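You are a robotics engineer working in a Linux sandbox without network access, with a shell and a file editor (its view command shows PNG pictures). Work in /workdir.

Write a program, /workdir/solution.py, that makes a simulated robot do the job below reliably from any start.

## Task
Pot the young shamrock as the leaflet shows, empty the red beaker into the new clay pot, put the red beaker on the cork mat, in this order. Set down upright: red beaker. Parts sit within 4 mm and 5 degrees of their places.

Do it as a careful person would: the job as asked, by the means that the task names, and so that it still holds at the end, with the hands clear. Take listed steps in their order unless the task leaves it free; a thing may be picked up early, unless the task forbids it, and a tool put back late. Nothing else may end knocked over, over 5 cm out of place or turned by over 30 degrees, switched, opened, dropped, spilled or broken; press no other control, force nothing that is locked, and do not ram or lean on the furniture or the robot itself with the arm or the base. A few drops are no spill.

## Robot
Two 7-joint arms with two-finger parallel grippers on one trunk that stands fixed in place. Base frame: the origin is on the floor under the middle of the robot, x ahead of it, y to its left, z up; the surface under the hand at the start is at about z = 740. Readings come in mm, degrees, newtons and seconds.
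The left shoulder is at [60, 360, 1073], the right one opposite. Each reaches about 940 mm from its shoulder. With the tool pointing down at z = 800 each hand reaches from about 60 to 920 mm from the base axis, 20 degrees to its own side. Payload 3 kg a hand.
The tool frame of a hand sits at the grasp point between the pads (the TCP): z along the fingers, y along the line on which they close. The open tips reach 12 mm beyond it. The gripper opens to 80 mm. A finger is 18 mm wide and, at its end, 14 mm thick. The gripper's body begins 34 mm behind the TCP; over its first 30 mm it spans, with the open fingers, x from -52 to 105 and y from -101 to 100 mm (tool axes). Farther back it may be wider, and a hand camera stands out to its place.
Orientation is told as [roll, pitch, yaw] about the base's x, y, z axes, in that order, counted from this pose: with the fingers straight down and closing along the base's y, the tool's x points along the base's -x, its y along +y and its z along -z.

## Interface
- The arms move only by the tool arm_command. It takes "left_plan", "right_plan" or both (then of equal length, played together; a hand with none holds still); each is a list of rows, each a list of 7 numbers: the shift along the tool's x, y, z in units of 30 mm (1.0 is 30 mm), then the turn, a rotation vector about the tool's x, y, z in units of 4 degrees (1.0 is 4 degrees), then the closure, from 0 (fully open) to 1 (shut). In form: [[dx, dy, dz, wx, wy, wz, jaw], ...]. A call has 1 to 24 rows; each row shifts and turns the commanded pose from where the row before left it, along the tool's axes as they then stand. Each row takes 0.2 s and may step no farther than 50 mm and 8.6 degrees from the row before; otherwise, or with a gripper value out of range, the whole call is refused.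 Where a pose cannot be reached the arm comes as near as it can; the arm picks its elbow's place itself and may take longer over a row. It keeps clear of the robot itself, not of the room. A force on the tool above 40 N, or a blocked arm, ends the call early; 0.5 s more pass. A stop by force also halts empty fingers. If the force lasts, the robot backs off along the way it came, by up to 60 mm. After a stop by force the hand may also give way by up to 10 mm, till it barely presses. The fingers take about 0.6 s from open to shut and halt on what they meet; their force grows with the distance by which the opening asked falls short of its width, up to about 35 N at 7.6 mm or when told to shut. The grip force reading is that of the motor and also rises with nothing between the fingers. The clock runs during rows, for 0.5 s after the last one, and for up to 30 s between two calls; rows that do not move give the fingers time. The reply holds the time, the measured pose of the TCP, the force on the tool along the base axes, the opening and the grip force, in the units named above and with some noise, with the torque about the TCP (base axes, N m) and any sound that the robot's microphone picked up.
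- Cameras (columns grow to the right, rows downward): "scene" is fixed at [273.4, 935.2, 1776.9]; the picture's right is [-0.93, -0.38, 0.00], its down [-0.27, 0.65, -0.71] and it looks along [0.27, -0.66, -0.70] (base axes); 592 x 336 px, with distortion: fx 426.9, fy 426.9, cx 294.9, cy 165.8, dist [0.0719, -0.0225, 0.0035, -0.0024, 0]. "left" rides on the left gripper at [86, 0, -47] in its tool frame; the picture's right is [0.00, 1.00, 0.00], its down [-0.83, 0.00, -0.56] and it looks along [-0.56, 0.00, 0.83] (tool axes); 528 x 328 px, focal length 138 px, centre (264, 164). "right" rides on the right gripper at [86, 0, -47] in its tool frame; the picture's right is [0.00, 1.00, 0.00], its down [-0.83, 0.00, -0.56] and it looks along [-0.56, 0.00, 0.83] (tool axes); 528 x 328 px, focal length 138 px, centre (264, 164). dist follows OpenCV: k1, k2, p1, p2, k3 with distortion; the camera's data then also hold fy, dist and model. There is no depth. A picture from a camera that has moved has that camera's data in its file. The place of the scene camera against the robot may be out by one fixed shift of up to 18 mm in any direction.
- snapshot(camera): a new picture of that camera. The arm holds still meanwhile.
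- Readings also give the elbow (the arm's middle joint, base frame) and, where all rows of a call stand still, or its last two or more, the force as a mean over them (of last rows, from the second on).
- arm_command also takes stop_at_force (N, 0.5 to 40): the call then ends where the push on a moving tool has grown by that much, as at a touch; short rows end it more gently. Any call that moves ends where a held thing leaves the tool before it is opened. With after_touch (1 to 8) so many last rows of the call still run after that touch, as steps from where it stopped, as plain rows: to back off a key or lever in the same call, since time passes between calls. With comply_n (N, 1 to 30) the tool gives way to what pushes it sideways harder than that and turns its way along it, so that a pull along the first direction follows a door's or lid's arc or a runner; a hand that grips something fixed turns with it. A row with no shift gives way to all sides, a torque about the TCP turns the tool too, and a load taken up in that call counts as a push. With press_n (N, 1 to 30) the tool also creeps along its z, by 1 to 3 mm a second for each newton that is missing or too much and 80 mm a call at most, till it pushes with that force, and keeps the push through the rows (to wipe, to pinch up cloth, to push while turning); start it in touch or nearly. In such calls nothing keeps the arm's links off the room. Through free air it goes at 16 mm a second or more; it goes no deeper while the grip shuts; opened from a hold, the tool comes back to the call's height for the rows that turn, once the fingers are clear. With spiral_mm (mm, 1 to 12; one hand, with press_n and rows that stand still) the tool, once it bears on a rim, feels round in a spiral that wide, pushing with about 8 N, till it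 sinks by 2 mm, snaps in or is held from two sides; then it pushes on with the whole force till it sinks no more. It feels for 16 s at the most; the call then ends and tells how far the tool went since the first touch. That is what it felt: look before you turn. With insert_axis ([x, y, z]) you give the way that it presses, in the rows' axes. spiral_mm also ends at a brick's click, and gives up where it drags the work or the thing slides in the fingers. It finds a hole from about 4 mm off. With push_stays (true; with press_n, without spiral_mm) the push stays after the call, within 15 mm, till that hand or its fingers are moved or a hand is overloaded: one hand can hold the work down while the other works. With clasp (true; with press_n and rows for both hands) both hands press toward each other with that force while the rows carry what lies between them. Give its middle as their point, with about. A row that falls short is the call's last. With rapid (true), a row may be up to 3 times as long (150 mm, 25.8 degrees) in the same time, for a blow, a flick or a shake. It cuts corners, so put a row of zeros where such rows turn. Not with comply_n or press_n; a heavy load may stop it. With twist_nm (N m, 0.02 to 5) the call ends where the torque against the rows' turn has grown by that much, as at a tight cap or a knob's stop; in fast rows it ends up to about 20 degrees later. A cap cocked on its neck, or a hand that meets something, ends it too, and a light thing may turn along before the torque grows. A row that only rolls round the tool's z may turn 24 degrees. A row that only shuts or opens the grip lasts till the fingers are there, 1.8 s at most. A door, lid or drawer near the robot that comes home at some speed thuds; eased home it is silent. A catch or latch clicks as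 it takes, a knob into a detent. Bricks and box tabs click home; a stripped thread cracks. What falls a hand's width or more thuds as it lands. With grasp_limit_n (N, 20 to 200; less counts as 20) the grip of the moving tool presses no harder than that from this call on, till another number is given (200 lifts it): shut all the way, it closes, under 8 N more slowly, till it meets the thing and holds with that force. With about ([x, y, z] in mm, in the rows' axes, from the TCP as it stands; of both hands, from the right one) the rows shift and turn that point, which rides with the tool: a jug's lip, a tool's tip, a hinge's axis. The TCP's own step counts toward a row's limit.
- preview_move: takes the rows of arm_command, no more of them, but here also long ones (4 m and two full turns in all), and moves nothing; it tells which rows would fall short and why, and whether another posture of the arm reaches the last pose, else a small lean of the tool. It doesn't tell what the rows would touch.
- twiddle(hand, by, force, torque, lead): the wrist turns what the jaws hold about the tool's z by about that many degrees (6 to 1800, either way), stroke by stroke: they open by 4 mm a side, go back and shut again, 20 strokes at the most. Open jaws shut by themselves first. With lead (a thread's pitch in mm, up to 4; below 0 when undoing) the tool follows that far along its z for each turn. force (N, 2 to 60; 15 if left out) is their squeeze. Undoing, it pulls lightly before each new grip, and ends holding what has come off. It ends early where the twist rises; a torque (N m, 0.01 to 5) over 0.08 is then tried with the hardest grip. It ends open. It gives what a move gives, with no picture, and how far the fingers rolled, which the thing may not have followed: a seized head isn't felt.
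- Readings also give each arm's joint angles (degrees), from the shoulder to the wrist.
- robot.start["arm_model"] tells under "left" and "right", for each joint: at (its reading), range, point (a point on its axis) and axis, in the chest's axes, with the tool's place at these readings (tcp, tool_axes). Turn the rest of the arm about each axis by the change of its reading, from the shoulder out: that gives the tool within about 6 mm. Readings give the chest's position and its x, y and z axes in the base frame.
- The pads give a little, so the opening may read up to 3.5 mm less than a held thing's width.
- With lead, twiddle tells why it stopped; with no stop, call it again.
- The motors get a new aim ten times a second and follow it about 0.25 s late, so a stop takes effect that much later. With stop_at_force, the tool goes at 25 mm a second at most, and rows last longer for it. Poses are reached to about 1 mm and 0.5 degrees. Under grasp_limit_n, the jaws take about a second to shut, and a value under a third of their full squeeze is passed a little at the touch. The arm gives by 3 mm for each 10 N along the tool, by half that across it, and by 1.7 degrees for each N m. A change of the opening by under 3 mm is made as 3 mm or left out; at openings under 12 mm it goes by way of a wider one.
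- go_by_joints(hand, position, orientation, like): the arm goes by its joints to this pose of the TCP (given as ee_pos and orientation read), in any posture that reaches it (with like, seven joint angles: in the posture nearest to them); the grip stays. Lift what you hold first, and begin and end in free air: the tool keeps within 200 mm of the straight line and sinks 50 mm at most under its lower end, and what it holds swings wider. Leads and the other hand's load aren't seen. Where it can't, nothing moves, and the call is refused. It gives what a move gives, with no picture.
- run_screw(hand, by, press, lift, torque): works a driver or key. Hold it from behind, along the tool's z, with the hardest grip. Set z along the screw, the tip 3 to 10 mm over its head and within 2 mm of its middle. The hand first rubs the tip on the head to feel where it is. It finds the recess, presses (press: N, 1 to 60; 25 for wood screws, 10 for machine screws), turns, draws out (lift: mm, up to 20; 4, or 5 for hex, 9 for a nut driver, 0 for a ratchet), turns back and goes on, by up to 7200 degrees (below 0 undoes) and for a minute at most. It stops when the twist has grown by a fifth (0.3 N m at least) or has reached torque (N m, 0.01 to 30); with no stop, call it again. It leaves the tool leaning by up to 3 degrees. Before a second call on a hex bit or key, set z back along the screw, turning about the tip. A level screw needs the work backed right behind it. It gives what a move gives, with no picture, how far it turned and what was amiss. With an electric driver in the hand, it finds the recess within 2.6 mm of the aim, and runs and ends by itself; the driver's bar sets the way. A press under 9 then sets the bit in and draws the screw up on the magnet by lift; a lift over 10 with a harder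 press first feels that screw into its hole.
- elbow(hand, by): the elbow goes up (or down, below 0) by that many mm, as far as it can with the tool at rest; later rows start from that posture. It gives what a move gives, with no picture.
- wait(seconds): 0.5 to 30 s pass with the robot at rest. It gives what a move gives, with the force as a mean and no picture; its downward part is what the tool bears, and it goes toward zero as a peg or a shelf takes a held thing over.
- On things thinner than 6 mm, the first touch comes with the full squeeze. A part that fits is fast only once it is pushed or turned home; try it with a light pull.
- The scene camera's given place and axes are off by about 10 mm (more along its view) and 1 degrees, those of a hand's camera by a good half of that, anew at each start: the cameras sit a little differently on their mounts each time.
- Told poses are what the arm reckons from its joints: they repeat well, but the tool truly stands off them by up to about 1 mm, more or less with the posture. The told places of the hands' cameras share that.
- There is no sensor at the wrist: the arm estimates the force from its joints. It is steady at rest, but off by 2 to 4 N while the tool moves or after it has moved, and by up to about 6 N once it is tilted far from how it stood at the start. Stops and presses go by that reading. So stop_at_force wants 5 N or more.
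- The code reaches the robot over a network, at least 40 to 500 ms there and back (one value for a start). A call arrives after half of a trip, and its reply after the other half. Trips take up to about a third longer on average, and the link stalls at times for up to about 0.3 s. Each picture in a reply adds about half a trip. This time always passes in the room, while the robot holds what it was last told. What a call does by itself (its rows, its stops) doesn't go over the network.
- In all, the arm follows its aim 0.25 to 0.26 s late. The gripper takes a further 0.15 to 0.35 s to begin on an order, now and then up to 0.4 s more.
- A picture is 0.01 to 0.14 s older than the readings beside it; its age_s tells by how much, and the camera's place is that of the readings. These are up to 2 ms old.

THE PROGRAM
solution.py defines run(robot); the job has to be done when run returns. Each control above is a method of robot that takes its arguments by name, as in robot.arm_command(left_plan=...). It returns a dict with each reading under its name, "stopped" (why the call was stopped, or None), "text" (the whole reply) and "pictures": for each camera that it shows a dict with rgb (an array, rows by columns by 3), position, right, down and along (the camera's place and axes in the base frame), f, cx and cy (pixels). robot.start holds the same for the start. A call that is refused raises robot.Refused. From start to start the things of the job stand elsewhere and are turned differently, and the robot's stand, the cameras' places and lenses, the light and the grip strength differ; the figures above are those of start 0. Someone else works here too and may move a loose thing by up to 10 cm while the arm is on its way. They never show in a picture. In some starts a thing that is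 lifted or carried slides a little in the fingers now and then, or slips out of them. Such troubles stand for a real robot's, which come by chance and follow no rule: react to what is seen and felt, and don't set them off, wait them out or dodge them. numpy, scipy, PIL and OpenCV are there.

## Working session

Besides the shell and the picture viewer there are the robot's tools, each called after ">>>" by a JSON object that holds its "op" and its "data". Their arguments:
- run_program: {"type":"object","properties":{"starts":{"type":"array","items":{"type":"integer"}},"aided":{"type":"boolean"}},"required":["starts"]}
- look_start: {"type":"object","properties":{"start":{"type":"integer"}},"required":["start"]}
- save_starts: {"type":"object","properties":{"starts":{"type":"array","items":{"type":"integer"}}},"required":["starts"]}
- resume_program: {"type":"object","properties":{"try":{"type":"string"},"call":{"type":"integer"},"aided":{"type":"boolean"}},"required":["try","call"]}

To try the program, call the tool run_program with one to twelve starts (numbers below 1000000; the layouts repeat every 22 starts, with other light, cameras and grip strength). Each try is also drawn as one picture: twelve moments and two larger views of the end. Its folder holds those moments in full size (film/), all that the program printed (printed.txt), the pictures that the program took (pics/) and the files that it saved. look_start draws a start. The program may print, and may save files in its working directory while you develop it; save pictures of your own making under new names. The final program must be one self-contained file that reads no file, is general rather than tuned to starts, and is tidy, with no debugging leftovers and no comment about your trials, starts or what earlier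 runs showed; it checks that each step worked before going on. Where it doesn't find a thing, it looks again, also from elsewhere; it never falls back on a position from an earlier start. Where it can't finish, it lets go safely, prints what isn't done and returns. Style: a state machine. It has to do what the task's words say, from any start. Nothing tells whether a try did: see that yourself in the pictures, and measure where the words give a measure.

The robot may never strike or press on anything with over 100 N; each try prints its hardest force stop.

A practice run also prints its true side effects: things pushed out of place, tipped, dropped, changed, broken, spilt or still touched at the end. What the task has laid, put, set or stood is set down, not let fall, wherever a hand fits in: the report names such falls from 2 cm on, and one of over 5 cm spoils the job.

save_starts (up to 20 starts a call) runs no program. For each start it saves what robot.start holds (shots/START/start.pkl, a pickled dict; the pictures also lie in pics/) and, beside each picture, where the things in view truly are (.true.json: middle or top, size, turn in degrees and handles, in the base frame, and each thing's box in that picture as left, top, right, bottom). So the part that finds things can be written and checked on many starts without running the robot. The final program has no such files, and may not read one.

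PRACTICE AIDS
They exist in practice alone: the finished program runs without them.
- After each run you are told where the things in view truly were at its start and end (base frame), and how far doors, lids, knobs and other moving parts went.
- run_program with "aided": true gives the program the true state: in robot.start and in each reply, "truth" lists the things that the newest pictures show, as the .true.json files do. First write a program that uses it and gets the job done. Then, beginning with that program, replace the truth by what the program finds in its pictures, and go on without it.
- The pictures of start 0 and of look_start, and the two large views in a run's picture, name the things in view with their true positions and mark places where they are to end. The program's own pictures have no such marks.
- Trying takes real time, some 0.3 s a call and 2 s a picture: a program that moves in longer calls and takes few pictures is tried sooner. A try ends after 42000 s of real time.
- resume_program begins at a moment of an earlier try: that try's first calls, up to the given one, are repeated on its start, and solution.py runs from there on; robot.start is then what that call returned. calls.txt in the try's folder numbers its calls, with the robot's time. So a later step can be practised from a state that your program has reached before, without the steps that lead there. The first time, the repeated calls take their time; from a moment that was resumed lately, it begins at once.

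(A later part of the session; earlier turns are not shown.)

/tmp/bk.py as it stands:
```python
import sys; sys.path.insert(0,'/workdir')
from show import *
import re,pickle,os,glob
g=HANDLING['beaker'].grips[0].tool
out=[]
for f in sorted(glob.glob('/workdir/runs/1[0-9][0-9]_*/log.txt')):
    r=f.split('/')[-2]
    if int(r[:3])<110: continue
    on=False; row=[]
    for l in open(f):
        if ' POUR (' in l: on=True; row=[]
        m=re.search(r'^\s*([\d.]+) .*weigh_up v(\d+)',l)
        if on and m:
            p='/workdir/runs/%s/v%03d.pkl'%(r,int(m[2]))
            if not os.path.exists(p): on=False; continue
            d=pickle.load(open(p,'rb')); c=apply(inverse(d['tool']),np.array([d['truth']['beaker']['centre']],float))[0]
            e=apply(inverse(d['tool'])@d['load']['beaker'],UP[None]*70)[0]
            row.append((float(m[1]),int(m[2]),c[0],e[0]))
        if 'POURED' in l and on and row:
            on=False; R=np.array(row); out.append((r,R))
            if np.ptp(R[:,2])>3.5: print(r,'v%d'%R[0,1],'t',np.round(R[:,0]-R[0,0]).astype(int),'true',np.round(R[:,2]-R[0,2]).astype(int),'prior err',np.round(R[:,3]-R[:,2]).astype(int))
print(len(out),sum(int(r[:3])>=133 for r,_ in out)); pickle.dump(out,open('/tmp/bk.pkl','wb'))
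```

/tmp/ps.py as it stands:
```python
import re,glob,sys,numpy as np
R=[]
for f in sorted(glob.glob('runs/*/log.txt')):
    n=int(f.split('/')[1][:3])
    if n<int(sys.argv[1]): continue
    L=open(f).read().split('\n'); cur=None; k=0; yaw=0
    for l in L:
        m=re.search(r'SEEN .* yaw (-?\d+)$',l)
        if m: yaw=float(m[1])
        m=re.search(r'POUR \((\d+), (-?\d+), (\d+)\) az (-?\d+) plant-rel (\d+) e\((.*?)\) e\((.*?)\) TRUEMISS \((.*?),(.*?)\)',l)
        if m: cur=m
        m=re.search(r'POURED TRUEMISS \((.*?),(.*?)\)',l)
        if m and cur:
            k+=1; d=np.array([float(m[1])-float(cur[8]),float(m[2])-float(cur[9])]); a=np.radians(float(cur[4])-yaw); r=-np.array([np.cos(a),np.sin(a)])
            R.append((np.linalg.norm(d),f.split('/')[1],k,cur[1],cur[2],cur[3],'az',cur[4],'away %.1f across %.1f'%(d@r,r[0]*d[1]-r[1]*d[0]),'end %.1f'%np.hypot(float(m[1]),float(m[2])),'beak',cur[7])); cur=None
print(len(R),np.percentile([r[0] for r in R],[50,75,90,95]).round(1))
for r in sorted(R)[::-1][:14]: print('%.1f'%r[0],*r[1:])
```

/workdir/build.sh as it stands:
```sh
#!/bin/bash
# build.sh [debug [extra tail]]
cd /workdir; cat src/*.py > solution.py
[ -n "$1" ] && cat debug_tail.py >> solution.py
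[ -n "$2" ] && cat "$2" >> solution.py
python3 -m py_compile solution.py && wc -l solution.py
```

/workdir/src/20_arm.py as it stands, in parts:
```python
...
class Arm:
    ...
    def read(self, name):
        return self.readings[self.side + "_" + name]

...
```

>>> {"op": "run_program", "data": {"starts": [1033,1024,350,382,426,1004,1013,372,344,334,338,1028], "aided": true}}

```text
start 1033: the program ran to its end; ended at 675 s after 334 calls; force stops 0; side effects: none; picture: runs/143_start1033/film.png
truly, at the start (base frame, mm): wooden pot stand middle [764.0, -71.0, 750.0], turned -89.0 degrees; yellow name label middle [631.0, -218.0, 769.0], turned -63.0 degrees; glazed saucer middle [657.0, 156.0, 753.0], turned -86.0 degrees; new clay pot middle [839.0, 196.0, 783.0], turned -105.0 degrees; drainage disc middle [592.0, 296.0, 746.0], turned 154.0 degrees; coir disc middle [905.0, 375.0, 747.0], turned -97.0 degrees; young shamrock middle [779.0, -325.0, 763.0], turned -88.0 degrees; red beaker middle [744.0, -236.0, 810.0], turned -176.0 degrees; cork mat top [597.0, -356.0, 745.0], turned 6.0 degrees; fourth young leaf tuft middle [757.0, -310.0, 836.0], turned to 0.0 degrees (shut -45.0, open 60.0); fifth young leaf tuft middle [757.0, -341.0, 834.0], turned to 0.0 degrees (shut -45.0, open 60.0); third young leaf tuft middle [786.0, -300.0, 838.0], turned to 0.0 degrees (shut -45.0, open 60.0); little label block middle [631.0, -218.0, 750.0], turned -63.0 degrees; first young leaf tuft middle [788.0, -353.0, 830.0], turned to 0.0 degrees (shut -45.0, open 60.0); second young leaf tuft middle [807.0, -323.0, 834.0], turned to 0.0 degrees (shut -45.0, open 60.0); cork mat middle [597.0, -356.0, 743.0], turned 6.0 degrees
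truly, at the end (base frame, mm): wooden pot stand middle [764.0, -71.0, 750.0], turned -89.0 degrees; yellow name label middle [677.0, -73.0, 769.0], turned -89.0 degrees; glazed saucer middle [780.0, -72.0, 759.0], turned -101.0 degrees; new clay pot middle [779.0, -71.0, 795.0], turned -123.0 degrees; coir disc middle [779.0, -71.0, 777.0], turned -114.0 degrees; young shamrock middle [779.0, -71.0, 807.0], turned -84.0 degrees; red beaker middle [600.0, -358.0, 816.0], turned 13.0 degrees; cork mat top [597.0, -356.0, 745.0], turned 6.0 degrees; cork mat middle [597.0, -356.0, 743.0], turned 6.0 degrees
truly, parts that move: fourth young leaf tuft turns from -45 (shut) to 60 (open) degrees: 0 at the start, 0 to 0 on the way, -0 at the end; fifth young leaf tuft turns from -45 (shut) to 60 (open) degrees: 0 at the start, -28.3 to 0 on the way, -0.2 at the end; third young leaf tuft turns from -45 (shut) to 60 (open) degrees: 0 at the start, 0 to 0 on the way, 0 at the end; first young leaf tuft turns from -45 (shut) to 60 (open) degrees: 0 at the start, -0.9 to 0 on the way, -0.5 at the end; second young leaf tuft turns from -45 (shut) to 60 (open) degrees: 0 at the start, -17.8 to 0 on the way, -0.6 at the end

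start 1024: the program ran to its end; ended at 815 s after 422 calls; force stops 0; side effects: none; picture: runs/143_start1024/film.png
truly, at the start (base frame, mm): wooden pot stand middle [731.0, 28.0, 750.0], turned 70.0 degrees; yellow name label middle [681.0, -157.0, 769.0], turned -85.0 degrees; glazed saucer middle [685.0, 309.0, 753.0], turned -176.0 degrees; new clay pot middle [851.0, 290.0, 783.0], turned 89.0 degrees; drainage disc middle [594.0, 445.0, 746.0], turned -104.0 degrees; coir disc middle [731.0, 514.0, 747.0], turned -168.0 degrees; young shamrock middle [795.0, -197.0, 763.0], turned -58.0 degrees; red beaker middle [770.0, -322.0, 810.0], turned 75.0 degrees; cork mat top [619.0, -321.0, 745.0], turned 61.0 degrees; fourth young leaf tuft middle [768.0, -194.0, 836.0], turned to 0.0 degrees (shut -45.0, open 60.0); third young leaf tuft middle [788.0, -172.0, 838.0], turned to 0.0 degrees (shut -45.0, open 60.0); fifth young leaf tuft middle [784.0, -222.0, 834.0], turned to 0.0 degrees (shut -45.0, open 60.0); second young leaf tuft middle [818.0, -182.0, 834.0], turned to 0.0 degrees (shut -45.0, open 60.0); first young leaf tuft middle [817.0, -216.0, 830.0], turned to 0.0 degrees (shut -45.0, open 60.0); little label block middle [681.0, -157.0, 750.0], turned -85.0 degrees; cork mat middle [619.0, -321.0, 743.0], turned 61.0 degrees
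truly, at the end (base frame, mm): wooden pot stand middle [687.0, 28.0, 750.0], turned 57.0 degrees; yellow name label middle [761.0, -19.0, 769.0], turned 57.0 degrees; glazed saucer middle [674.0, 38.0, 759.0], turned 148.0 degrees; new clay pot middle [674.0, 37.0, 795.0], turned 9.0 degrees; coir disc middle [674.0, 35.0, 777.0], turned 121.0 degrees; young shamrock middle [673.0, 37.0, 807.0], turned -1.0 degrees; red beaker middle [620.0, -321.0, 816.0], turned 80.0 degrees; cork mat top [620.0, -320.0, 745.0], turned 61.0 degrees
truly, parts that move: fourth young leaf tuft turns from -45 (shut) to 60 (open) degrees: 0 at the start, -11.5 to 0 on the way, -0.5 at the end; third young leaf tuft turns from -45 (shut) to 60 (open) degrees: 0 at the start, -0.3 to 0 on the way, -0.1 at the end; fifth young leaf tuft turns from -45 (shut) to 60 (open) degrees: 0 at the start, 0 to 0 on the way, -0 at the end; second young leaf tuft turns from -45 (shut) to 60 (open) degrees: 0 at the start, -21.6 to 0 on the way, -0.7 at the end; first young leaf tuft turns from -45 (shut) to 60 (open) degrees: 0 at the start, 0 to 0 on the way, 0 at the end

start 350: the program ran to its end; ended at 711 s after 323 calls; force stops 0; side effects: none; picture: runs/143_start350/film.png
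truly, at the start (base frame, mm): wooden pot stand middle [770.0, 21.0, 750.0], turned 105.0 degrees; yellow name label middle [630.0, -148.0, 769.0], turned -67.0 degrees; glazed saucer middle [631.0, 239.0, 753.0], turned 103.0 degrees; new clay pot middle [842.0, 262.0, 783.0], turned -101.0 degrees; drainage disc middle [567.0, 405.0, 746.0], turned 18.0 degrees; coir disc middle [695.0, 391.0, 747.0], turned -16.0 degrees; young shamrock middle [827.0, -150.0, 763.0], turned 113.0 degrees; red beaker middle [718.0, -236.0, 810.0], turned 0.0 degrees; cork mat top [608.0, -316.0, 745.0], turned -79.0 degrees; cork mat middle [608.0, -316.0, 743.0], turned -79.0 degrees; little label block middle [630.0, -148.0, 750.0], turned -67.0 degrees
truly, at the end (base frame, mm): wooden pot stand middle [729.0, 52.0, 750.0], turned 127.0 degrees; yellow name label middle [885.0, 104.0, 742.0], turned 138.0 degrees; glazed saucer middle [716.0, 44.0, 759.0], turned 108.0 degrees; new clay pot middle [717.0, 42.0, 795.0], turned -79.0 degrees; coir disc middle [718.0, 42.0, 777.0], turned -17.0 degrees; young shamrock middle [716.0, 43.0, 807.0], turned 154.0 degrees; red beaker middle [761.0, -260.0, 810.0], turned 0.0 degrees; cork mat top [608.0, -316.0, 745.0], turned -79.0 degrees; cork mat middle [608.0, -316.0, 743.0], turned -79.0 degrees
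truly, parts that move: first young leaf tuft turns from -45 (shut) to 60 (open) degrees: 0 at the start, -1.3 to 4.9 on the way, -0.7 at the end; fifth young leaf tuft turns from -45 (shut) to 60 (open) degrees: 0 at the start, -42 to 0 on the way, -0.7 at the end; second young leaf tuft turns from -45 (shut) to 60 (open) degrees: 0 at the start, -18 to 0 on the way, -0.6 at the end; third young leaf tuft turns from -45 (shut) to 60 (open) degrees: 0 at the start, 0 to 0.4 on the way, 0.2 at the end; fourth young leaf tuft turns from -45 (shut) to 60 (open) degrees: 0 at the start, 0 to 0.7 on the way, 0.2 at the end
Stopped: cannot find the label
label: not done
soil: not done
beaker: not done

start 382: the program ran to its end; ended at 905 s after 452 calls; force stops 0; side effects: none; picture: runs/143_start382/film.png
truly, at the start (base frame, mm): wooden pot stand middle [644.0, -73.0, 750.0], turned -92.0 degrees; yellow name label middle [609.0, -264.0, 769.0], turned -98.0 degrees; glazed saucer middle [855.0, 299.0, 753.0], turned -51.0 degrees; new clay pot middle [633.0, 181.0, 783.0], turned 176.0 degrees; drainage disc middle [805.0, 76.0, 746.0], turned 131.0 degrees; coir disc middle [857.0, -25.0, 747.0], turned -115.0 degrees; young shamrock middle [901.0, -130.0, 763.0], turned -116.0 degrees; red beaker middle [705.0, -257.0, 810.0], turned -72.0 degrees; cork mat top [732.0, -480.0, 745.0], turned -73.0 degrees; little label block middle [609.0, -264.0, 750.0], turned -98.0 degrees
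truly, at the end (base frame, mm): wooden pot stand middle [644.0, -73.0, 750.0], turned -92.0 degrees; yellow name label middle [556.0, -70.0, 769.0], turned -92.0 degrees; glazed saucer middle [659.0, -74.0, 759.0], turned -111.0 degrees; new clay pot middle [659.0, -74.0, 795.0], turned 174.0 degrees; young shamrock middle [658.0, -75.0, 807.0], turned -62.0 degrees; red beaker middle [732.0, -480.0, 816.0], turned 147.0 degrees; cork mat top [732.0, -480.0, 745.0], turned -73.0 degrees
truly, parts that move: fourth young leaf tuft turns from -45 (shut) to 60 (open) degrees: 0 at the start, -30.9 to 0.3 on the way, -0.7 at the end; fifth young leaf tuft turns from -45 (shut) to 60 (open) degrees: 0 at the start, -8.2 to 10.3 on the way, 0.4 at the end; third young leaf tuft turns from -45 (shut) to 60 (open) degrees: 0 at the start, 0 to 8 on the way, 0 at the end; first young leaf tuft turns from -45 (shut) to 60 (open) degrees: 0 at the start, -17.8 to 0 on the way, -0.6 at the end; second young leaf tuft turns from -45 (shut) to 60 (open) degrees: 0 at the start, -21.3 to 0.2 on the way, -0.6 at the end

start 426: the program ran to its end; ended at 734 s after 394 calls; force stops 0; side effects: none; picture: runs/143_start426/film.png
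truly, at the start (base frame, mm): wooden pot stand middle [644.0, -73.0, 750.0], turned -92.0 degrees; yellow name label middle [609.0, -264.0, 769.0], turned -98.0 degrees; glazed saucer middle [855.0, 298.0, 753.0], turned -52.0 degrees; new clay pot middle [633.0, 181.0, 783.0], turned 176.0 degrees; drainage disc middle [805.0, 76.0, 746.0], turned 131.0 degrees; coir disc middle [857.0, -25.0, 747.0], turned -115.0 degrees; young shamrock middle [901.0, -130.0, 763.0], turned -116.0 degrees; red beaker middle [705.0, -257.0, 810.0], turned -72.0 degrees; cork mat top [732.0, -480.0, 745.0], turned -73.0 degrees; little label block middle [609.0, -264.0, 750.0], turned -98.0 degrees
truly, at the end (base frame, mm): wooden pot stand middle [644.0, -73.0, 750.0], turned -92.0 degrees; yellow name label middle [556.0, -70.0, 769.0], turned -92.0 degrees; glazed saucer middle [660.0, -74.0, 759.0], turned -111.0 degrees; new clay pot middle [659.0, -73.0, 795.0], turned 161.0 degrees; young shamrock middle [659.0, -74.0, 807.0], turned -120.0 degrees; red beaker middle [731.0, -480.0, 816.0], turned 116.0 degrees; cork mat top [732.0, -480.0, 745.0], turned -73.0 degrees
truly, parts that move: fourth young leaf tuft turns from -45 (shut) to 60 (open) degrees: 0 at the start, -26.1 to 0 on the way, -0.6 at the end; fifth young leaf tuft turns from -45 (shut) to 60 (open) degrees: 0 at the start, -9.1 to 0 on the way, -0.4 at the end; third young leaf tuft turns from -45 (shut) to 60 (open) degrees: 0 at the start, 0 to 1.5 on the way, 0.6 at the end; first young leaf tuft turns from -45 (shut) to 60 (open) degrees: 0 at the start, -20.7 to 0 on the way, -0.2 at the end; second young leaf tuft turns from -45 (shut) to 60 (open) degrees: 0 at the start, -21.6 to 0.1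 on the way, -0.6 at the end

start 1004: the program ran to its end; ended at 847 s after 400 calls; force stops 0; side effects: none; picture: runs/143_start1004/film.png
truly, at the start (base frame, mm): wooden pot stand middle [766.0, -48.0, 750.0], turned -84.0 degrees; yellow name label middle [688.0, -228.0, 769.0], turned -119.0 degrees; glazed saucer middle [612.0, 168.0, 753.0], turned -167.0 degrees; new clay pot middle [809.0, 149.0, 783.0], turned -88.0 degrees; drainage disc middle [611.0, 332.0, 746.0], turned 127.0 degrees; coir disc middle [836.0, 313.0, 747.0], turned 22.0 degrees; young shamrock middle [822.0, -199.0, 763.0], turned 78.0 degrees; red beaker middle [800.0, -322.0, 810.0], turned 32.0 degrees; cork mat top [642.0, -393.0, 745.0], turned -178.0 degrees
truly, at the end (base frame, mm): wooden pot stand middle [766.0, -48.0, 750.0], turned -84.0 degrees; yellow name label middle [678.0, -57.0, 769.0], turned -84.0 degrees; glazed saucer middle [782.0, -48.0, 759.0], turned 170.0 degrees; new clay pot middle [781.0, -47.0, 795.0], turned -115.0 degrees; young shamrock middle [781.0, -46.0, 807.0], turned 69.0 degrees; red beaker middle [642.0, -395.0, 816.0], turned 1.0 degrees; cork mat top [642.0, -393.0, 745.0], turned -178.0 degrees; cork mat middle [642.0, -393.0, 743.0], turned -178.0 degrees
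truly, parts that move: first young leaf tuft turns from -45 (shut) to 60 (open) degrees: 0 at the start, -2.9 to 0 on the way, -0.7 at the end; second young leaf tuft turns from -45 (shut) to 60 (open) degrees: 0 at the start, -21.1 to 0 on the way, -0.5 at the end; fifth young leaf tuft turns from -45 (shut) to 60 (open) degrees: 0 at the start, -28.9 to 0 on the way, -0.5 at the end; third young leaf tuft turns from -45 (shut) to 60 (open) degrees: 0 at the start, -0.3 to 0 on the way, -0.1 at the end; fourth young leaf tuft turns from -45 (shut) to 60 (open) degrees: 0 at the start, -12.4 to 0 on the way, -0.3 at the end

start 1013: the program ran to its end; ended at 668 s after 333 calls; force stops 0; side effects: none; picture: runs/143_start1013/film.png
truly, at the start (base frame, mm): wooden pot stand middle [815.0, -55.0, 750.0], turned -97.0 degrees; yellow name label middle [632.0, -222.0, 769.0], turned -104.0 degrees; glazed saucer middle [592.0, 110.0, 753.0], turned 177.0 degrees; new clay pot middle [826.0, 201.0, 783.0], turned -81.0 degrees; drainage disc middle [592.0, 292.0, 746.0], turned -47.0 degrees; coir disc middle [780.0, 340.0, 747.0], turned 86.0 degrees; young shamrock middle [804.0, -223.0, 763.0], turned 8.0 degrees; red beaker middle [842.0, -348.0, 810.0], turned -130.0 degrees; cork mat top [652.0, -360.0, 745.0], turned 30.0 degrees; third young leaf tuft middle [779.0, -219.0, 838.0], turned to 0.0 degrees (shut -45.0, open 60.0); fourth young leaf tuft middle [791.0, -246.0, 836.0], turned to 0.0 degrees (shut -45.0, open 60.0); fifth young leaf tuft middle [823.0, -243.0, 834.0], turned to 0.0 degrees (shut -45.0, open 60.0); second young leaf tuft middle [800.0, -196.0, 834.0], turned to 0.0 degrees (shut -45.0, open 60.0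); cork mat middle [652.0, -360.0, 743.0], turned 30.0 degrees
truly, at the end (base frame, mm): wooden pot stand middle [778.0, -37.0, 750.0], turned -97.0 degrees; yellow name label middle [691.0, -27.0, 769.0], turned -97.0 degrees; glazed saucer middle [794.0, -39.0, 759.0], turned 174.0 degrees; new clay pot middle [796.0, -40.0, 795.0], turned -104.0 degrees; young shamrock middle [796.0, -37.0, 807.0], turned 9.0 degrees; red beaker middle [654.0, -358.0, 816.0], turned 126.0 degrees; cork mat top [652.0, -360.0, 745.0], turned 30.0 degrees
truly, parts that move: third young leaf tuft turns from -45 (shut) to 60 (open) degrees: 0 at the start, -0.6 to 0 on the way, -0.4 at the end; fourth young leaf tuft turns from -45 (shut) to 60 (open) degrees: 0 at the start, -11.5 to 0 on the way, -0.6 at the end; fifth young leaf tuft turns from -45 (shut) to 60 (open) degrees: 0 at the start, 0 to 0 on the way, 0 at the end; second young leaf tuft turns from -45 (shut) to 60 (open) degrees: 0 at the start, -21.7 to 0 on the way, -0.7 at the end; first young leaf tuft turns from -45 (shut) to 60 (open) degrees: 0 at the start, 0 to 0.6 on the way, 0.5 at the end

start 372: the program ran to its end; ended at 763 s after 417 calls; force stops 0; side effects: none; picture: runs/143_start372/film.png
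truly, at the start (base frame, mm): wooden pot stand middle [770.0, 21.0, 750.0], turned 105.0 degrees; yellow name label middle [630.0, -148.0, 769.0], turned -67.0 degrees; glazed saucer middle [631.0, 238.0, 753.0], turned 103.0 degrees; new clay pot middle [842.0, 262.0, 783.0], turned -101.0 degrees; drainage disc middle [567.0, 405.0, 746.0], turned 18.0 degrees; coir disc middle [696.0, 391.0, 747.0], turned -16.0 degrees; young shamrock middle [827.0, -150.0, 763.0], turned 113.0 degrees; red beaker middle [718.0, -236.0, 810.0], turned 0.0 degrees; cork mat top [608.0, -316.0, 745.0], turned -79.0 degrees; second young leaf tuft middle [801.0, -162.0, 834.0], turned to 0.0 degrees (shut -45.0, open 60.0); cork mat middle [608.0, -316.0, 743.0], turned -79.0 degrees; little label block middle [630.0, -148.0, 750.0], turned -67.0 degrees; third young leaf tuft middle [829.0, -176.0, 838.0], turned to 0.0 degrees (shut -45.0, open 60.0); first young leaf tuft middle [808.0, -127.0, 830.0], turned to 0.0 degrees (shut -45.0, open 60.0); fourth young leaf tuft middle [853.0, -157.0, 836.0], turned to 0.0 degrees (shut -45.0, open 60.0); fifth young leaf tuft middle [841.0, -128.0, 834.0], turned to 0.0 degrees (shut -45.0, open 60.0)
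truly, at the end (base frame, mm): wooden pot stand middle [731.0, 42.0, 750.0], turned 131.0 degrees; glazed saucer middle [720.0, 32.0, 759.0], turned 87.0 degrees; new clay pot middle [719.0, 32.0, 795.0], turned -121.0 degrees; young shamrock middle [719.0, 31.0, 807.0], turned 152.0 degrees; red beaker middle [608.0, -315.0, 816.0], turned -45.0 degrees; cork mat top [608.0, -316.0, 745.0], turned -79.0 degrees; cork mat middle [608.0, -316.0, 743.0], turned -79.0 degrees
truly, parts that move: second young leaf tuft turns from -45 (shut) to 60 (open) degrees: 0 at the start, -18.2 to 0 on the way, -0.5 at the end; third young leaf tuft turns from -45 (shut) to 60 (open) degrees: 0 at the start, 0 to 0 on the way, -0 at the end; first young leaf tuft turns from -45 (shut) to 60 (open) degrees: 0 at the start, -2.2 to 0 on the way, -0.6 at the end; fourth young leaf tuft turns from -45 (shut) to 60 (open) degrees: 0 at the start, 0 to 0 on the way, 0 at the end; fifth young leaf tuft turns from -45 (shut) to 60 (open) degrees: 0 at the start, -28.4 to 0 on the way, -0.5 at the end

start 344: the program ran to its end; ended at 811 s after 381 calls; force stops 0; side effects: none; picture: runs/143_start344/film.png
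truly, at the start (base frame, mm): wooden pot stand middle [766.0, -48.0, 750.0], turned -84.0 degrees; yellow name label middle [688.0, -228.0, 769.0], turned -119.0 degrees; glazed saucer middle [612.0, 168.0, 753.0], turned -167.0 degrees; new clay pot middle [809.0, 149.0, 783.0], turned -88.0 degrees; drainage disc middle [611.0, 332.0, 746.0], turned 127.0 degrees; coir disc middle [836.0, 313.0, 747.0], turned 22.0 degrees; young shamrock middle [822.0, -199.0, 763.0], turned 78.0 degrees; red beaker middle [800.0, -322.0, 810.0], turned 32.0 degrees; cork mat top [642.0, -393.0, 745.0], turned -178.0 degrees; little label block middle [688.0, -228.0, 750.0], turned -119.0 degrees; second young leaf tuft middle [795.0, -194.0, 834.0], turned to 0.0 degrees (shut -45.0, open 60.0); cork mat middle [642.0, -393.0, 743.0], turned -178.0 degrees; third young leaf tuft middle [809.0, -222.0, 838.0], turned to 0.0 degrees (shut -45.0, open 60.0)
truly, at the end (base frame, mm): wooden pot stand middle [766.0, -48.0, 750.0], turned -84.0 degrees; yellow name label middle [679.0, -57.0, 769.0], turned -84.0 degrees; glazed saucer middle [782.0, -46.0, 759.0], turned -174.0 degrees; new clay pot middle [783.0, -47.0, 795.0], turned -92.0 degrees; coir disc middle [785.0, -48.0, 777.0], turned -19.0 degrees; young shamrock middle [783.0, -47.0, 807.0], turned 79.0 degrees; red beaker middle [643.0, -393.0, 816.0], turned 21.0 degrees; cork mat top [642.0, -393.0, 745.0], turned -178.0 degrees; cork mat middle [642.0, -393.0, 743.0], turned -178.0 degrees
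truly, parts that move: second young leaf tuft turns from -45 (shut) to 60 (open) degrees: 0 at the start, -21.9 to 0 on the way, -0.6 at the end; third young leaf tuft turns from -45 (shut) to 60 (open) degrees: 0 at the start, -0.4 to 0 on the way, -0.1 at the end; first young leaf tuft turns from -45 (shut) to 60 (open) degrees: 0 at the start, -3.5 to 0 on the way, -0.7 at the end; fifth young leaf tuft turns from -45 (shut) to 60 (open) degrees: 0 at the start, -32.2 to 0.4 on the way, -0.5 at the end; fourth young leaf tuft turns from -45 (shut) to 60 (open) degrees: 0 at the start, -13.5 to 0 on the way, -0.3 at the end

start 334: the program ran to its end; ended at 370 s after 180 calls; force stops 0; side effects: rp pad on the floor; picture: runs/143_start334/film.png
truly, at the start (base frame, mm): wooden pot stand middle [677.0, 42.0, 750.0], turned -63.0 degrees; yellow name label middle [623.0, -138.0, 769.0], turned -99.0 degrees; glazed saucer middle [651.0, 270.0, 753.0], turned -168.0 degrees; new clay pot middle [854.0, 396.0, 783.0], turned 87.0 degrees; drainage disc middle [583.0, 439.0, 746.0], turned -116.0 degrees; coir disc middle [717.0, 411.0, 747.0], turned 50.0 degrees; young shamrock middle [745.0, -314.0, 763.0], turned 125.0 degrees; red beaker middle [787.0, -162.0, 810.0], turned 85.0 degrees; cork mat top [589.0, -290.0, 745.0], turned -87.0 degrees; first young leaf tuft middle [722.0, -296.0, 830.0], turned to 0.0 degrees (shut -45.0, open 60.0); second young leaf tuft middle [723.0, -330.0, 834.0], turned to 0.0 degrees (shut -45.0, open 60.0); fifth young leaf tuft middle [754.0, -288.0, 834.0], turned to 0.0 degrees (shut -45.0, open 60.0); little label block middle [623.0, -138.0, 750.0], turned -99.0 degrees; cork mat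 middle [589.0, -290.0, 743.0], turned -87.0 degrees; third young leaf tuft middle [754.0, -338.0, 838.0], turned to 0.0 degrees (shut -45.0, open 60.0); fourth young leaf tuft middle [772.0, -314.0, 836.0], turned to 0.0 degrees (shut -45.0, open 60.0)
truly, at the end (base frame, mm): wooden pot stand middle [677.0, 42.0, 750.0], turned -63.0 degrees; yellow name label middle [623.0, -138.0, 769.0], turned -99.0 degrees; glazed saucer middle [690.0, 49.0, 759.0], turned 159.0 degrees; new clay pot middle [691.0, 49.0, 795.0], turned 37.0 degrees; drainage disc middle [692.0, 49.0, 765.0], turned -150.0 degrees; young shamrock middle [745.0, -314.0, 763.0], turned 125.0 degrees; red beaker middle [787.0, -162.0, 810.0], turned 85.0 degrees; cork mat top [589.0, -290.0, 745.0], turned -87.0 degrees; second young leaf tuft middle [723.0, -330.0, 834.0], turned to 0.0 degrees (shut -45.0, open 60.0)
truly, parts that move: first young leaf tuft turns from -45 (shut) to 60 (open) degrees: 0 at the start, 0 to 0 on the way, 0 at the end; second young leaf tuft turns from -45 (shut) to 60 (open) degrees: 0 at the start, 0 to 0 on the way, 0 at the end; fifth young leaf tuft turns from -45 (shut) to 60 (open) degrees: 0 at the start, 0 to 0 on the way, 0 at the end; third young leaf tuft turns from -45 (shut) to 60 (open) degrees: 0 at the start, 0 to 0 on the way, 0 at the end; fourth young leaf tuft turns from -45 (shut) to 60 (open) degrees: 0 at the start, 0 to 0 on the way, 0 at the end
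Stopped: cannot find the coir disc
coir disc: not done
shamrock: not done
label: not done
soil: not done
beaker: not done

start 338: the program ran to its end; ended at 300 s after 144 calls; force stops 0; side effects: none; picture: runs/143_start338/film.png
truly, at the start (base frame, mm): wooden pot stand middle [644.0, -73.0, 750.0], turned -92.0 degrees; yellow name label middle [609.0, -264.0, 769.0], turned -98.0 degrees; glazed saucer middle [855.0, 298.0, 753.0], turned -52.0 degrees; new clay pot middle [633.0, 181.0, 783.0], turned 176.0 degrees; drainage disc middle [805.0, 76.0, 746.0], turned 131.0 degrees; coir disc middle [857.0, -25.0, 747.0], turned -115.0 degrees; young shamrock middle [901.0, -130.0, 763.0], turned -116.0 degrees; red beaker middle [705.0, -257.0, 810.0], turned -72.0 degrees; cork mat top [732.0, -480.0, 745.0], turned -73.0 degrees; little label block middle [609.0, -264.0, 750.0], turned -98.0 degrees
truly, at the end (base frame, mm): wooden pot stand middle [644.0, -73.0, 750.0], turned -92.0 degrees; yellow name label middle [609.0, -264.0, 769.0], turned -98.0 degrees; glazed saucer middle [660.0, -75.0, 759.0], turned -110.0 degrees; new clay pot middle [660.0, -73.0, 795.0], turned 175.0 degrees; coir disc middle [857.0, -25.0, 747.0], turned -115.0 degrees; young shamrock middle [811.0, -16.0, 770.0], turned -102.0 degrees; red beaker middle [705.0, -257.0, 810.0], turned -72.0 degrees; cork mat top [732.0, -480.0, 745.0], turned -73.0 degrees
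truly, parts that move: fourth young leaf tuft turns from -45 (shut) to 60 (open) degrees: 0 at the start, -27.5 to 0.6 on the way, 0.6 at the end; fifth young leaf tuft turns from -45 (shut) to 60 (open) degrees: 0 at the start, 0 to 11.1 on the way, 0.8 at the end; third young leaf tuft turns from -45 (shut) to 60 (open) degrees: 0 at the start, -0.2 to 8.2 on the way, -0.2 at the end; first young leaf tuft turns from -45 (shut) to 60 (open) degrees: 0 at the start, -18.6 to 0 on the way, -0.7 at the end; second young leaf tuft turns from -45 (shut) to 60 (open) degrees: 0 at the start, -0.6 to 23.9 on the way, -0.6 at the end
Stopped: cannot find the shamrock
coir disc: not done
shamrock: not done
label: not done
soil: not done
beaker: not done

start 1028: the program ran to its end; ended at 1052 s after 485 calls; force stops 0; side effects: none; picture: runs/143_start1028/film.png
truly, at the start (base frame, mm): wooden pot stand middle [788.0, -122.0, 750.0], turned -96.0 degrees; yellow name label middle [641.0, -301.0, 769.0], turned -118.0 degrees; glazed saucer middle [627.0, 153.0, 753.0], turned 59.0 degrees; new clay pot middle [835.0, 89.0, 783.0], turned -17.0 degrees; drainage disc middle [599.0, 312.0, 746.0], turned -96.0 degrees; coir disc middle [852.0, 261.0, 747.0], turned -57.0 degrees; young shamrock middle [611.0, -178.0, 763.0], turned -173.0 degrees; red beaker middle [862.0, -295.0, 810.0], turned -178.0 degrees; cork mat top [736.0, -461.0, 745.0], turned -151.0 degrees; second young leaf tuft middle [615.0, -205.0, 834.0], turned to 0.0 degrees (shut -45.0, open 60.0); third young leaf tuft middle [637.0, -182.0, 838.0], turned to 0.0 degrees (shut -45.0, open 60.0); first young leaf tuft middle [584.0, -189.0, 830.0], turned to 0.0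 degrees (shut -45.0, open 60.0); fourth young leaf tuft middle [625.0, -155.0, 836.0], turned to 0.0 degrees (shut -45.0, open 60.0); fifth young leaf tuft middle [593.0, -157.0, 834.0], turned to 0.0 degrees (shut -45.0, open 60.0); little label block middle [641.0, -301.0, 750.0], turned -118.0 degrees; cork mat middle [736.0, -461.0, 743.0], turned -151.0 degrees
truly, at the end (base frame, mm): wooden pot stand middle [788.0, -122.0, 750.0], turned -96.0 degrees; yellow name label middle [701.0, -112.0, 769.0], turned -96.0 degrees; glazed saucer middle [804.0, -125.0, 759.0], turned 38.0 degrees; new clay pot middle [803.0, -124.0, 795.0], turned -25.0 degrees; young shamrock middle [803.0, -122.0, 807.0], turned 137.0 degrees; red beaker middle [737.0, -461.0, 816.0], turned 65.0 degrees; cork mat top [736.0, -461.0, 745.0], turned -151.0 degrees
truly, parts that move: second young leaf tuft turns from -45 (shut) to 60 (open) degrees: 0 at the start, -18.9 to 0 on the way, -0.7 at the end; third young leaf tuft turns from -45 (shut) to 60 (open) degrees: 0 at the start, 0 to 0 on the way, -0 at the end; first young leaf tuft turns from -45 (shut) to 60 (open) degrees: 0 at the start, -7.6 to 0 on the way, -0.7 at the end; fourth young leaf tuft turns from -45 (shut) to 60 (open) degrees: 0 at the start, -0.5 to 0 on the way, -0.2 at the end; fifth young leaf tuft turns from -45 (shut) to 60 (open) degrees: 0 at the start, -28.4 to 0 on the way, -0.5 at the end
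```

```bash
cd /workdir && ./build.sh; python3 /tmp/ps.py 143; for d in runs/143_*; do echo "$d $(cat $d/printed.txt | tr '\n' ';') $(grep END $d/log.txt | python3 -c "
import sys,re,numpy as np
l=sys.stdin.read(); v=np.array(re.findall(r'\((-?[\d.]+),(-?[\d.]+)\)',l),float); print(l.split('END')[0],np.linalg.norm(v,axis=1).round(1))")"; done; sed -i 's/<110/<143/' /tmp/bk.py; python3 /tmp/bk.py
```

```text
1824 solution.py
19 [0.  1.  1.1 1.1]
1.4 143_start1013 1 270 -60 65 az -81 away 0.8 across -1.2 end 2.9 beak -0.4,0.5,-0.1
1.1 143_start1024 2 50 60 65 az 50 away 0.8 across 0.7 end 0.6 beak -0.6,-0.9,-0.1
1.1 143_start1024 1 280 -60 65 az -82 away 1.1 across -0.1 end 1.4 beak -0.2,-0.4,0.4
1.0 143_start426 2 350 -90 65 az -130 away -0.7 across 0.7 end 1.1 beak 0.5,0.4,-0.5
1.0 143_start344 2 200 -60 30 az -81 away -1.0 across 0.2 end 1.3 beak -0.9,-1.0,-0.8
1.0 143_start344 1 10 60 65 az 91 away 0.0 across 1.0 end 1.1 beak -0.3,-0.8,-0.3
1.0 143_start382 3 80 -60 65 az 17 away 0.9 across -0.3 end 2.4 beak 0.1,0.8,-1.0 t0/1
1.0 143_start372 2 300 60 65 az 94 away 1.0 across -0.1 end 0.5 beak -0.9,-0.5,-0.3
0.0 143_start426 1 130 -60 65 az 9 away 0.0 across 0.0 end 0.4 beak 0.2,-0.2,0.5
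0.0 143_start382 2 300 -60 65 az -123 away 0.0 across -0.0 end 1.7 beak 0.4,0.9,-0.6
0.0 143_start382 1 80 -60 65 az 17 away 0.0 across 0.0 end 1.7 beak -1.1,-1.4,0.1
0.0 143_start372 1 130 -60 65 az -78 away 0.0 across 0.0 end 0.5 beak -0.4,1.4,2.2 t0/1
0.0 143_start1033 2 170 60 65 az 87 away 0.0 across 0.0 end 1.0 beak -0.5,-0.2,-0.4
0.0 143_start1033 1 350 -60 65 az -95 away 0.0 across -0.0 end 1.0 beak 0.0,0.1,0.6 t0/1
runs/143_start1004  846.7 #400  [1.7 1.2 1.6 1.2 1.  1.  2. ]
runs/143_start1013  668.1 #333  [0.1 2.3 3.1 1.5 2.9 0.7 2.8]
runs/143_start1024  814.7 #422  [1.3 0.5 1.8 1.8 0.6 0.9 1. ]
runs/143_start1028  1052.2 #485  [1.3 1.  2.1 1.2 1.9 0.9 1. ]
runs/143_start1033  675.1 #334  [1.3 1.  2.  1.  1.  0.7 3.6]
runs/143_start334 Stopped: cannot find the coir disc;coir disc: not done;shamrock: not done;label: not done;soil: not done;beaker: not done; 370.4 #180  [1.200e+00 3.000e-01 8.000e-01 7.363e+02 3.672e+02 1.423e+02 2.358e+02]
runs/143_start338 Stopped: cannot find the shamrock;coir disc: not done;shamrock: not done;label: not done;soil: not done;beaker: not done; 299.4 #144  [  1.4   0.6   2.1 202.9 161.6 201.  224.6]
runs/143_start344  810.4 #381  [0.3 1.3 2.2 3.5 1.3 0.1 1. ]
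runs/143_start350 Stopped: cannot find the label;label: not done;soil: not done;beaker: not done; 710.8 #323  [  1.6   0.9   1.4   1.8   0.6  86.2 163. ]
runs/143_start372  762.5 #417  [1.1 0.5 2.6 1.5 0.5 0.6 1. ]
runs/143_start382  904.4 #452  [1.1 1.1 1.8 0.6 2.4 0.6 0. ]
runs/143_start426  733.6 #394  [0.4 1.1 1.6 0.4 1.1 0.6 1. ]
143_start1004 v95 t [ 0  5  9 12 16 20 24 28 32 36 40 44 48 52 56 59 77] true [ 0  0  1  0  0  0  0  0  7  7  7  8 18 17 18 17 17] prior err [  0   0  -1   0   0   0   0   0  -7  -7   0  -1 -11  -4  -1   0   0]
143_start1024 v95 t [ 0  4  8 11 14 18 21 24 28 31 35 38 41 45 48 52 69] true [0 0 0 0 0 0 0 0 0 0 0 6 5 6 6 6 5] prior err [ 0  0 -1  0  0  0  0  0  0 -1 -1 -6 -5 -1 -1 -1  0]
143_start1033 v66 t [ 0  4  8 11 15 18 21 25 36] true [ 0  0  0 -1  0  0  4  4  4] prior err [ 0  0  1  1  1  0 -3 -1 -1]
143_start1033 v88 t [ 0  4  8 11 14 18 21 25 28 32 35 38 42 45 49 52 70] true [ 0  0  0  0  0  0  0  0  0  0 -1  3  3  4  4  5  3] prior err [ 0  0  0 -1  0  0  0 -1  0  0  0 -4  0 -1  0 -1  0]
143_start372 v82 t [ 0  4  7 10 13 16 19 22 33] true [ 0  0  0  1  6  9  9 10  9] prior err [ 2  2  2  2 -4 -4  0 -1  0]
143_start372 v103 t [ 0  4  7 10 13 16 19 22 25 28 32 35 38 41 44 47 64] true [ 0 -1 -1  0 -1  3  6 13 13 13 16 17 16 17 17 17 16] prior err [ 0  0  0  0  0 -4 -2 -7  1  1 -3  4  5  4  4  4  5]
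143_start382 v77 t [ 0  4  8 11 15 18 21 25 28 32 35 39 42 46 49 53 70] true [0 0 0 0 0 1 0 0 0 0 0 0 4 4 4 4 4] prior err [ 0  0  0  0  0  0  0  0  0  0  0  0 -3 -1 -1  0 -1]
143_start426 v83 t [ 0  4  7 10 13 16 19 22 33] true [ 0  1  2  1  1  5 10 10 10] prior err [ 0 -1  1  2  2 -2 -4  1  1]
19 19
```

```bash
cd /workdir; for n in 350 334 338; do echo "=== $n"; grep -v "confirm.*True" runs/143_start$n/log.txt | cut -c1-210 | tail -$([ $n = 350 ] && echo 30 || echo 16); done
```

```text
=== 350
499.2 #214 SEEN shamrock 2.7 seen (2.6,-1.0) TRUEMISS (3.0,-2.0) z784 tilt0 yaw 127
499.2 #214 choose == shamrock: shamrock right grip0 cost2  (0s cpu)
520.2 #226 weigh_up v76 True o39.2 priore(1.7,-0.3,-0.5 y-1 t0/1) s0.84/73 e(1.4,0.2,-0.6 y-1 t0/1) 
520.2 #226 grasp open 39.2 -> carry intool [ 0.9 -0.2 -0.6] 
523.5 #228 weigh_up v77 True o37.1 priore(-0.0,-3.9,0.4 y4 t0/2) s0.85/73 e(0.4,-0.1,0.2 y4 t1/2) 
525.7 #230 weigh_up v78 True o37.1 priore(0.5,-0.4,-0.2 y4 t0/2) s0.89/73 e(0.6,-0.0,-0.2 y4 t0/2) 
536.3 #235 REL sham g0 o37.1 t2 0.5 -0.6 1.0 > 0.5 -0.6 0.0
536.3 #235 set_down -> check goal z784 TRUEMISS (0.6,-0.2) z784 tilt0 
543.5 #238 examine v79 shamrock True 0.97 e(0.3,0.2,0.0 y1) 
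543.5 #238 SEEN shamrock 0.8 seen (0.6,1.0) TRUEMISS (0.6,-0.2) z784 tilt0 yaw 127
543.5 #238 choose == label: beaker right grip0 cost3 ASIDE [ 760. -260.  740.] (1s cpu)
584.4 #261 weigh_up v88 True o53.3 priore(-0.6,-0.0,0.2) s1.00/21 e(-0.6,-0.0,0.2) 
584.4 #261 grasp open 53.3 -> carry intool [-0.3  0.2  0.5] 
586.9 #263 weigh_up v89 True o53.3 priore(0.1,0.5,-0.1) s1.00/21 e(0.1,0.5,-0.1) 
601.8 #271 REL beak g0 o53.3 t0 0.3 1.0 0.1 > 0.3 1.0 0.1
601.8 #271 set_down -> check goal z740 TRUEMISS (-25.8,160.9) z740 tilt0 
611.1 #276 examine v90 beaker True s0.98/91 e(0.6,0.5,-0.1) 
611.1 #276 choose == label: label left grip4 cost11  (0s cpu)
633.2 #288 weigh_up v94 True o55.1 priore(1.1,0.3,0.5 y0) s0.94/123 e(1.6,0.6,0.1 y0 t1/0) 
633.2 #288 grasp open 55.1 -> carry intool [ 1.4 -0.1  0.3] 
643.4 #290    STOP arm_command stopped in row 19 (left hand): the held thing left the tool; the commanded pose is now the
643.4 #290    TEXT heard heard: thud [   0.   70.   48.   39.  -37.   85. -115.]
643.4 #290 carry -> recover 
645.2 #291    MOVED label [839.0, 94.0, 764.0] [ 46.  10. -22.] yaw 28.0 tilt 90 arm_command tcp [-39.  10. 166.] -> [-39.  10. 166.]
650.5 #293    TEXT left   row 1 (row 1: the arm is stretched; short by 5.0 mm and 0.0 degrees) [  14.   65.    9.   29.   -2.   90. -125.]
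660.6 #299 find v96 label False 0.49 s0.35/83 e(-33.9,-5.6,40.2 y179 t0/90) 
660.6 #299 find v96 label False 0.61 s0.48/82 e(-22.4,-10.1,26.7 y-175 t0/90) 
704.9 #321 find v106 label False 0.41 s0.22/367 e(-20.8,-16.3,26.7 y174 t0/90) 
704.9 #321 seek v106 label False e(-84.8,-0.5,40.2 y-11 t0/90) 
710.8 #323 END todo ['label', 'soil', 'soil', 'beaker'] [] sauc (1.4,-0.8) z746 tilt0 pot (-0.8,-0.4) z752 tilt0 drai (-1.0,1.0) z759 tilt0 coir (-1.4,-1.2) z771 tilt0 sham (0.6,-0.2) z784 tilt0 labe (-52.4,-68
=== 334
211.4 #101    STOP arm_command stopped in row 6 (left hand): the held thing left the tool; the commanded pose is now the 
211.4 #101 carry -> recover 
230.1 #114 inspect v40 INSPECT coir disc True s1.00/244 e(-0.5,-0.4,-1.0) 
230.1 #114 seek v40 coir disc True e(-0.5,-0.4,-1.0) 
230.1 #114 choose == coir disc: coir disc left grip1 cost5  (4s cpu)
250.4 #124 weigh_up v44 True o53.7 priore(-0.3,0.3,-0.7) s1.00/118 e(-0.6,0.0,-0.5) 
250.4 #124 grasp open 53.7 -> carry intool [-0.9 -0.2 -1. ] 
254.7 #125    STOP arm_command stopped in row 13 (left hand): the held thing left the tool; the commanded pose is now the
254.7 #125    TEXT heard heard: thud [14. 36.  7. 94. -5. 52. -3.]
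254.7 #125 carry -> recover 
256.8 #126    MOVED coir disc [153.0, 291.0, 77.0] [-166.  -27.  -71.] yaw 304.0 tilt 180 arm_command tcp [ 542. -167.  810.] -> [ 542. -167.  810.]
289.8 #144 inspect v49 INSPECT coir disc False s0.18/319 e(659.2,-231.6,825.9 t0/180) 
306.4 #150 inspect v52 INSPECT coir disc False s0.00/192 e(636.7,-395.5,751.0 t0/180) 
361.9 #178 inspect v65 INSPECT coir disc False s0.26/241 e(637.9,-399.0,767.2 t0/180) 
361.9 #178 seek v65 coir disc False e(708.9,-140.6,837.5 t0/180) 
370.4 #180 END todo ['coir disc', 'shamrock', 'label', 'soil', 'soil', 'beaker'] [] sauc (-0.3,-1.2) z746 tilt0 pot (0.1,-0.3) z752 tilt0 drai (0.6,0.5) z759 tilt0 coir (-511.1,-530.0) z0 tilt180 sham (348.1,-1
=== 338
192.4 #89 examine v29 drainage disc True s0.87/44 e(0.1,-0.6,-0.5) 
192.4 #89 SEEN drainage disc 2.4 seen (-0.0,2.4) TRUEMISS (-0.6,2.0) z759 tilt0 yaw -92
192.4 #89 choose == coir disc: shamrock right grip6 cost16 ASIDE [740. 200. 740.] (3s cpu)
218.8 #103 weigh_up v34 True o31.3 priore(-6.1,-4.8,0.1 y-8 t0/5) s0.61/74 e(-1.2,-0.6,2.2 y-8 t1/5) 
218.8 #103 grasp open 31.3 -> carry intool [-3.1  4.1  5.9] 
221.9 #104    STOP arm_command stopped in row 8 (right hand): the held thing left the tool; the commanded pose is now the
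221.9 #104 carry -> recover 
224.6 #106    MOVED shamrock [812.0, -13.0, 770.0] [-1. -3.  0.] yaw 1.0 tilt 23 arm_command tcp [  1.  26. 119.] -> [  1.  26. 119.]
238.7 #114 find v36 shamrock True 0.47 s0.50/50 e(-35.6,-7.3,-7.0 y102 t0/23) 
242.1 #116 watch v37 doubted {'shamrock'} 
242.1 #116 examine v37 shamrock False 0.46 e(-19.5,1.6,-7.0 y-2 t0/23) 
288.1 #140 find v47 shamrock True 0.47 s0.29/236 e(-25.5,1.4,-7.0 y102 t0/23) 
294.0 #142 watch v48 doubted {'shamrock'} 
294.0 #142 examine v48 shamrock False 0.43 e(-21.8,1.2,-7.0 y-2 t0/23) 
294.0 #142 seek v48 shamrock False e(-25.5,1.4,-7.0 y102 t0/23) 
299.4 #144 END todo ['coir disc', 'shamrock', 'label', 'soil', 'soil', 'beaker'] [] sauc (1.4,0.1) z746 tilt0 pot (-0.6,-0.0) z752 tilt0 drai (-0.6,2.0) z759 tilt0 coir (-55.4,195.2) z740 tilt0 sham (-62.8,148.
```

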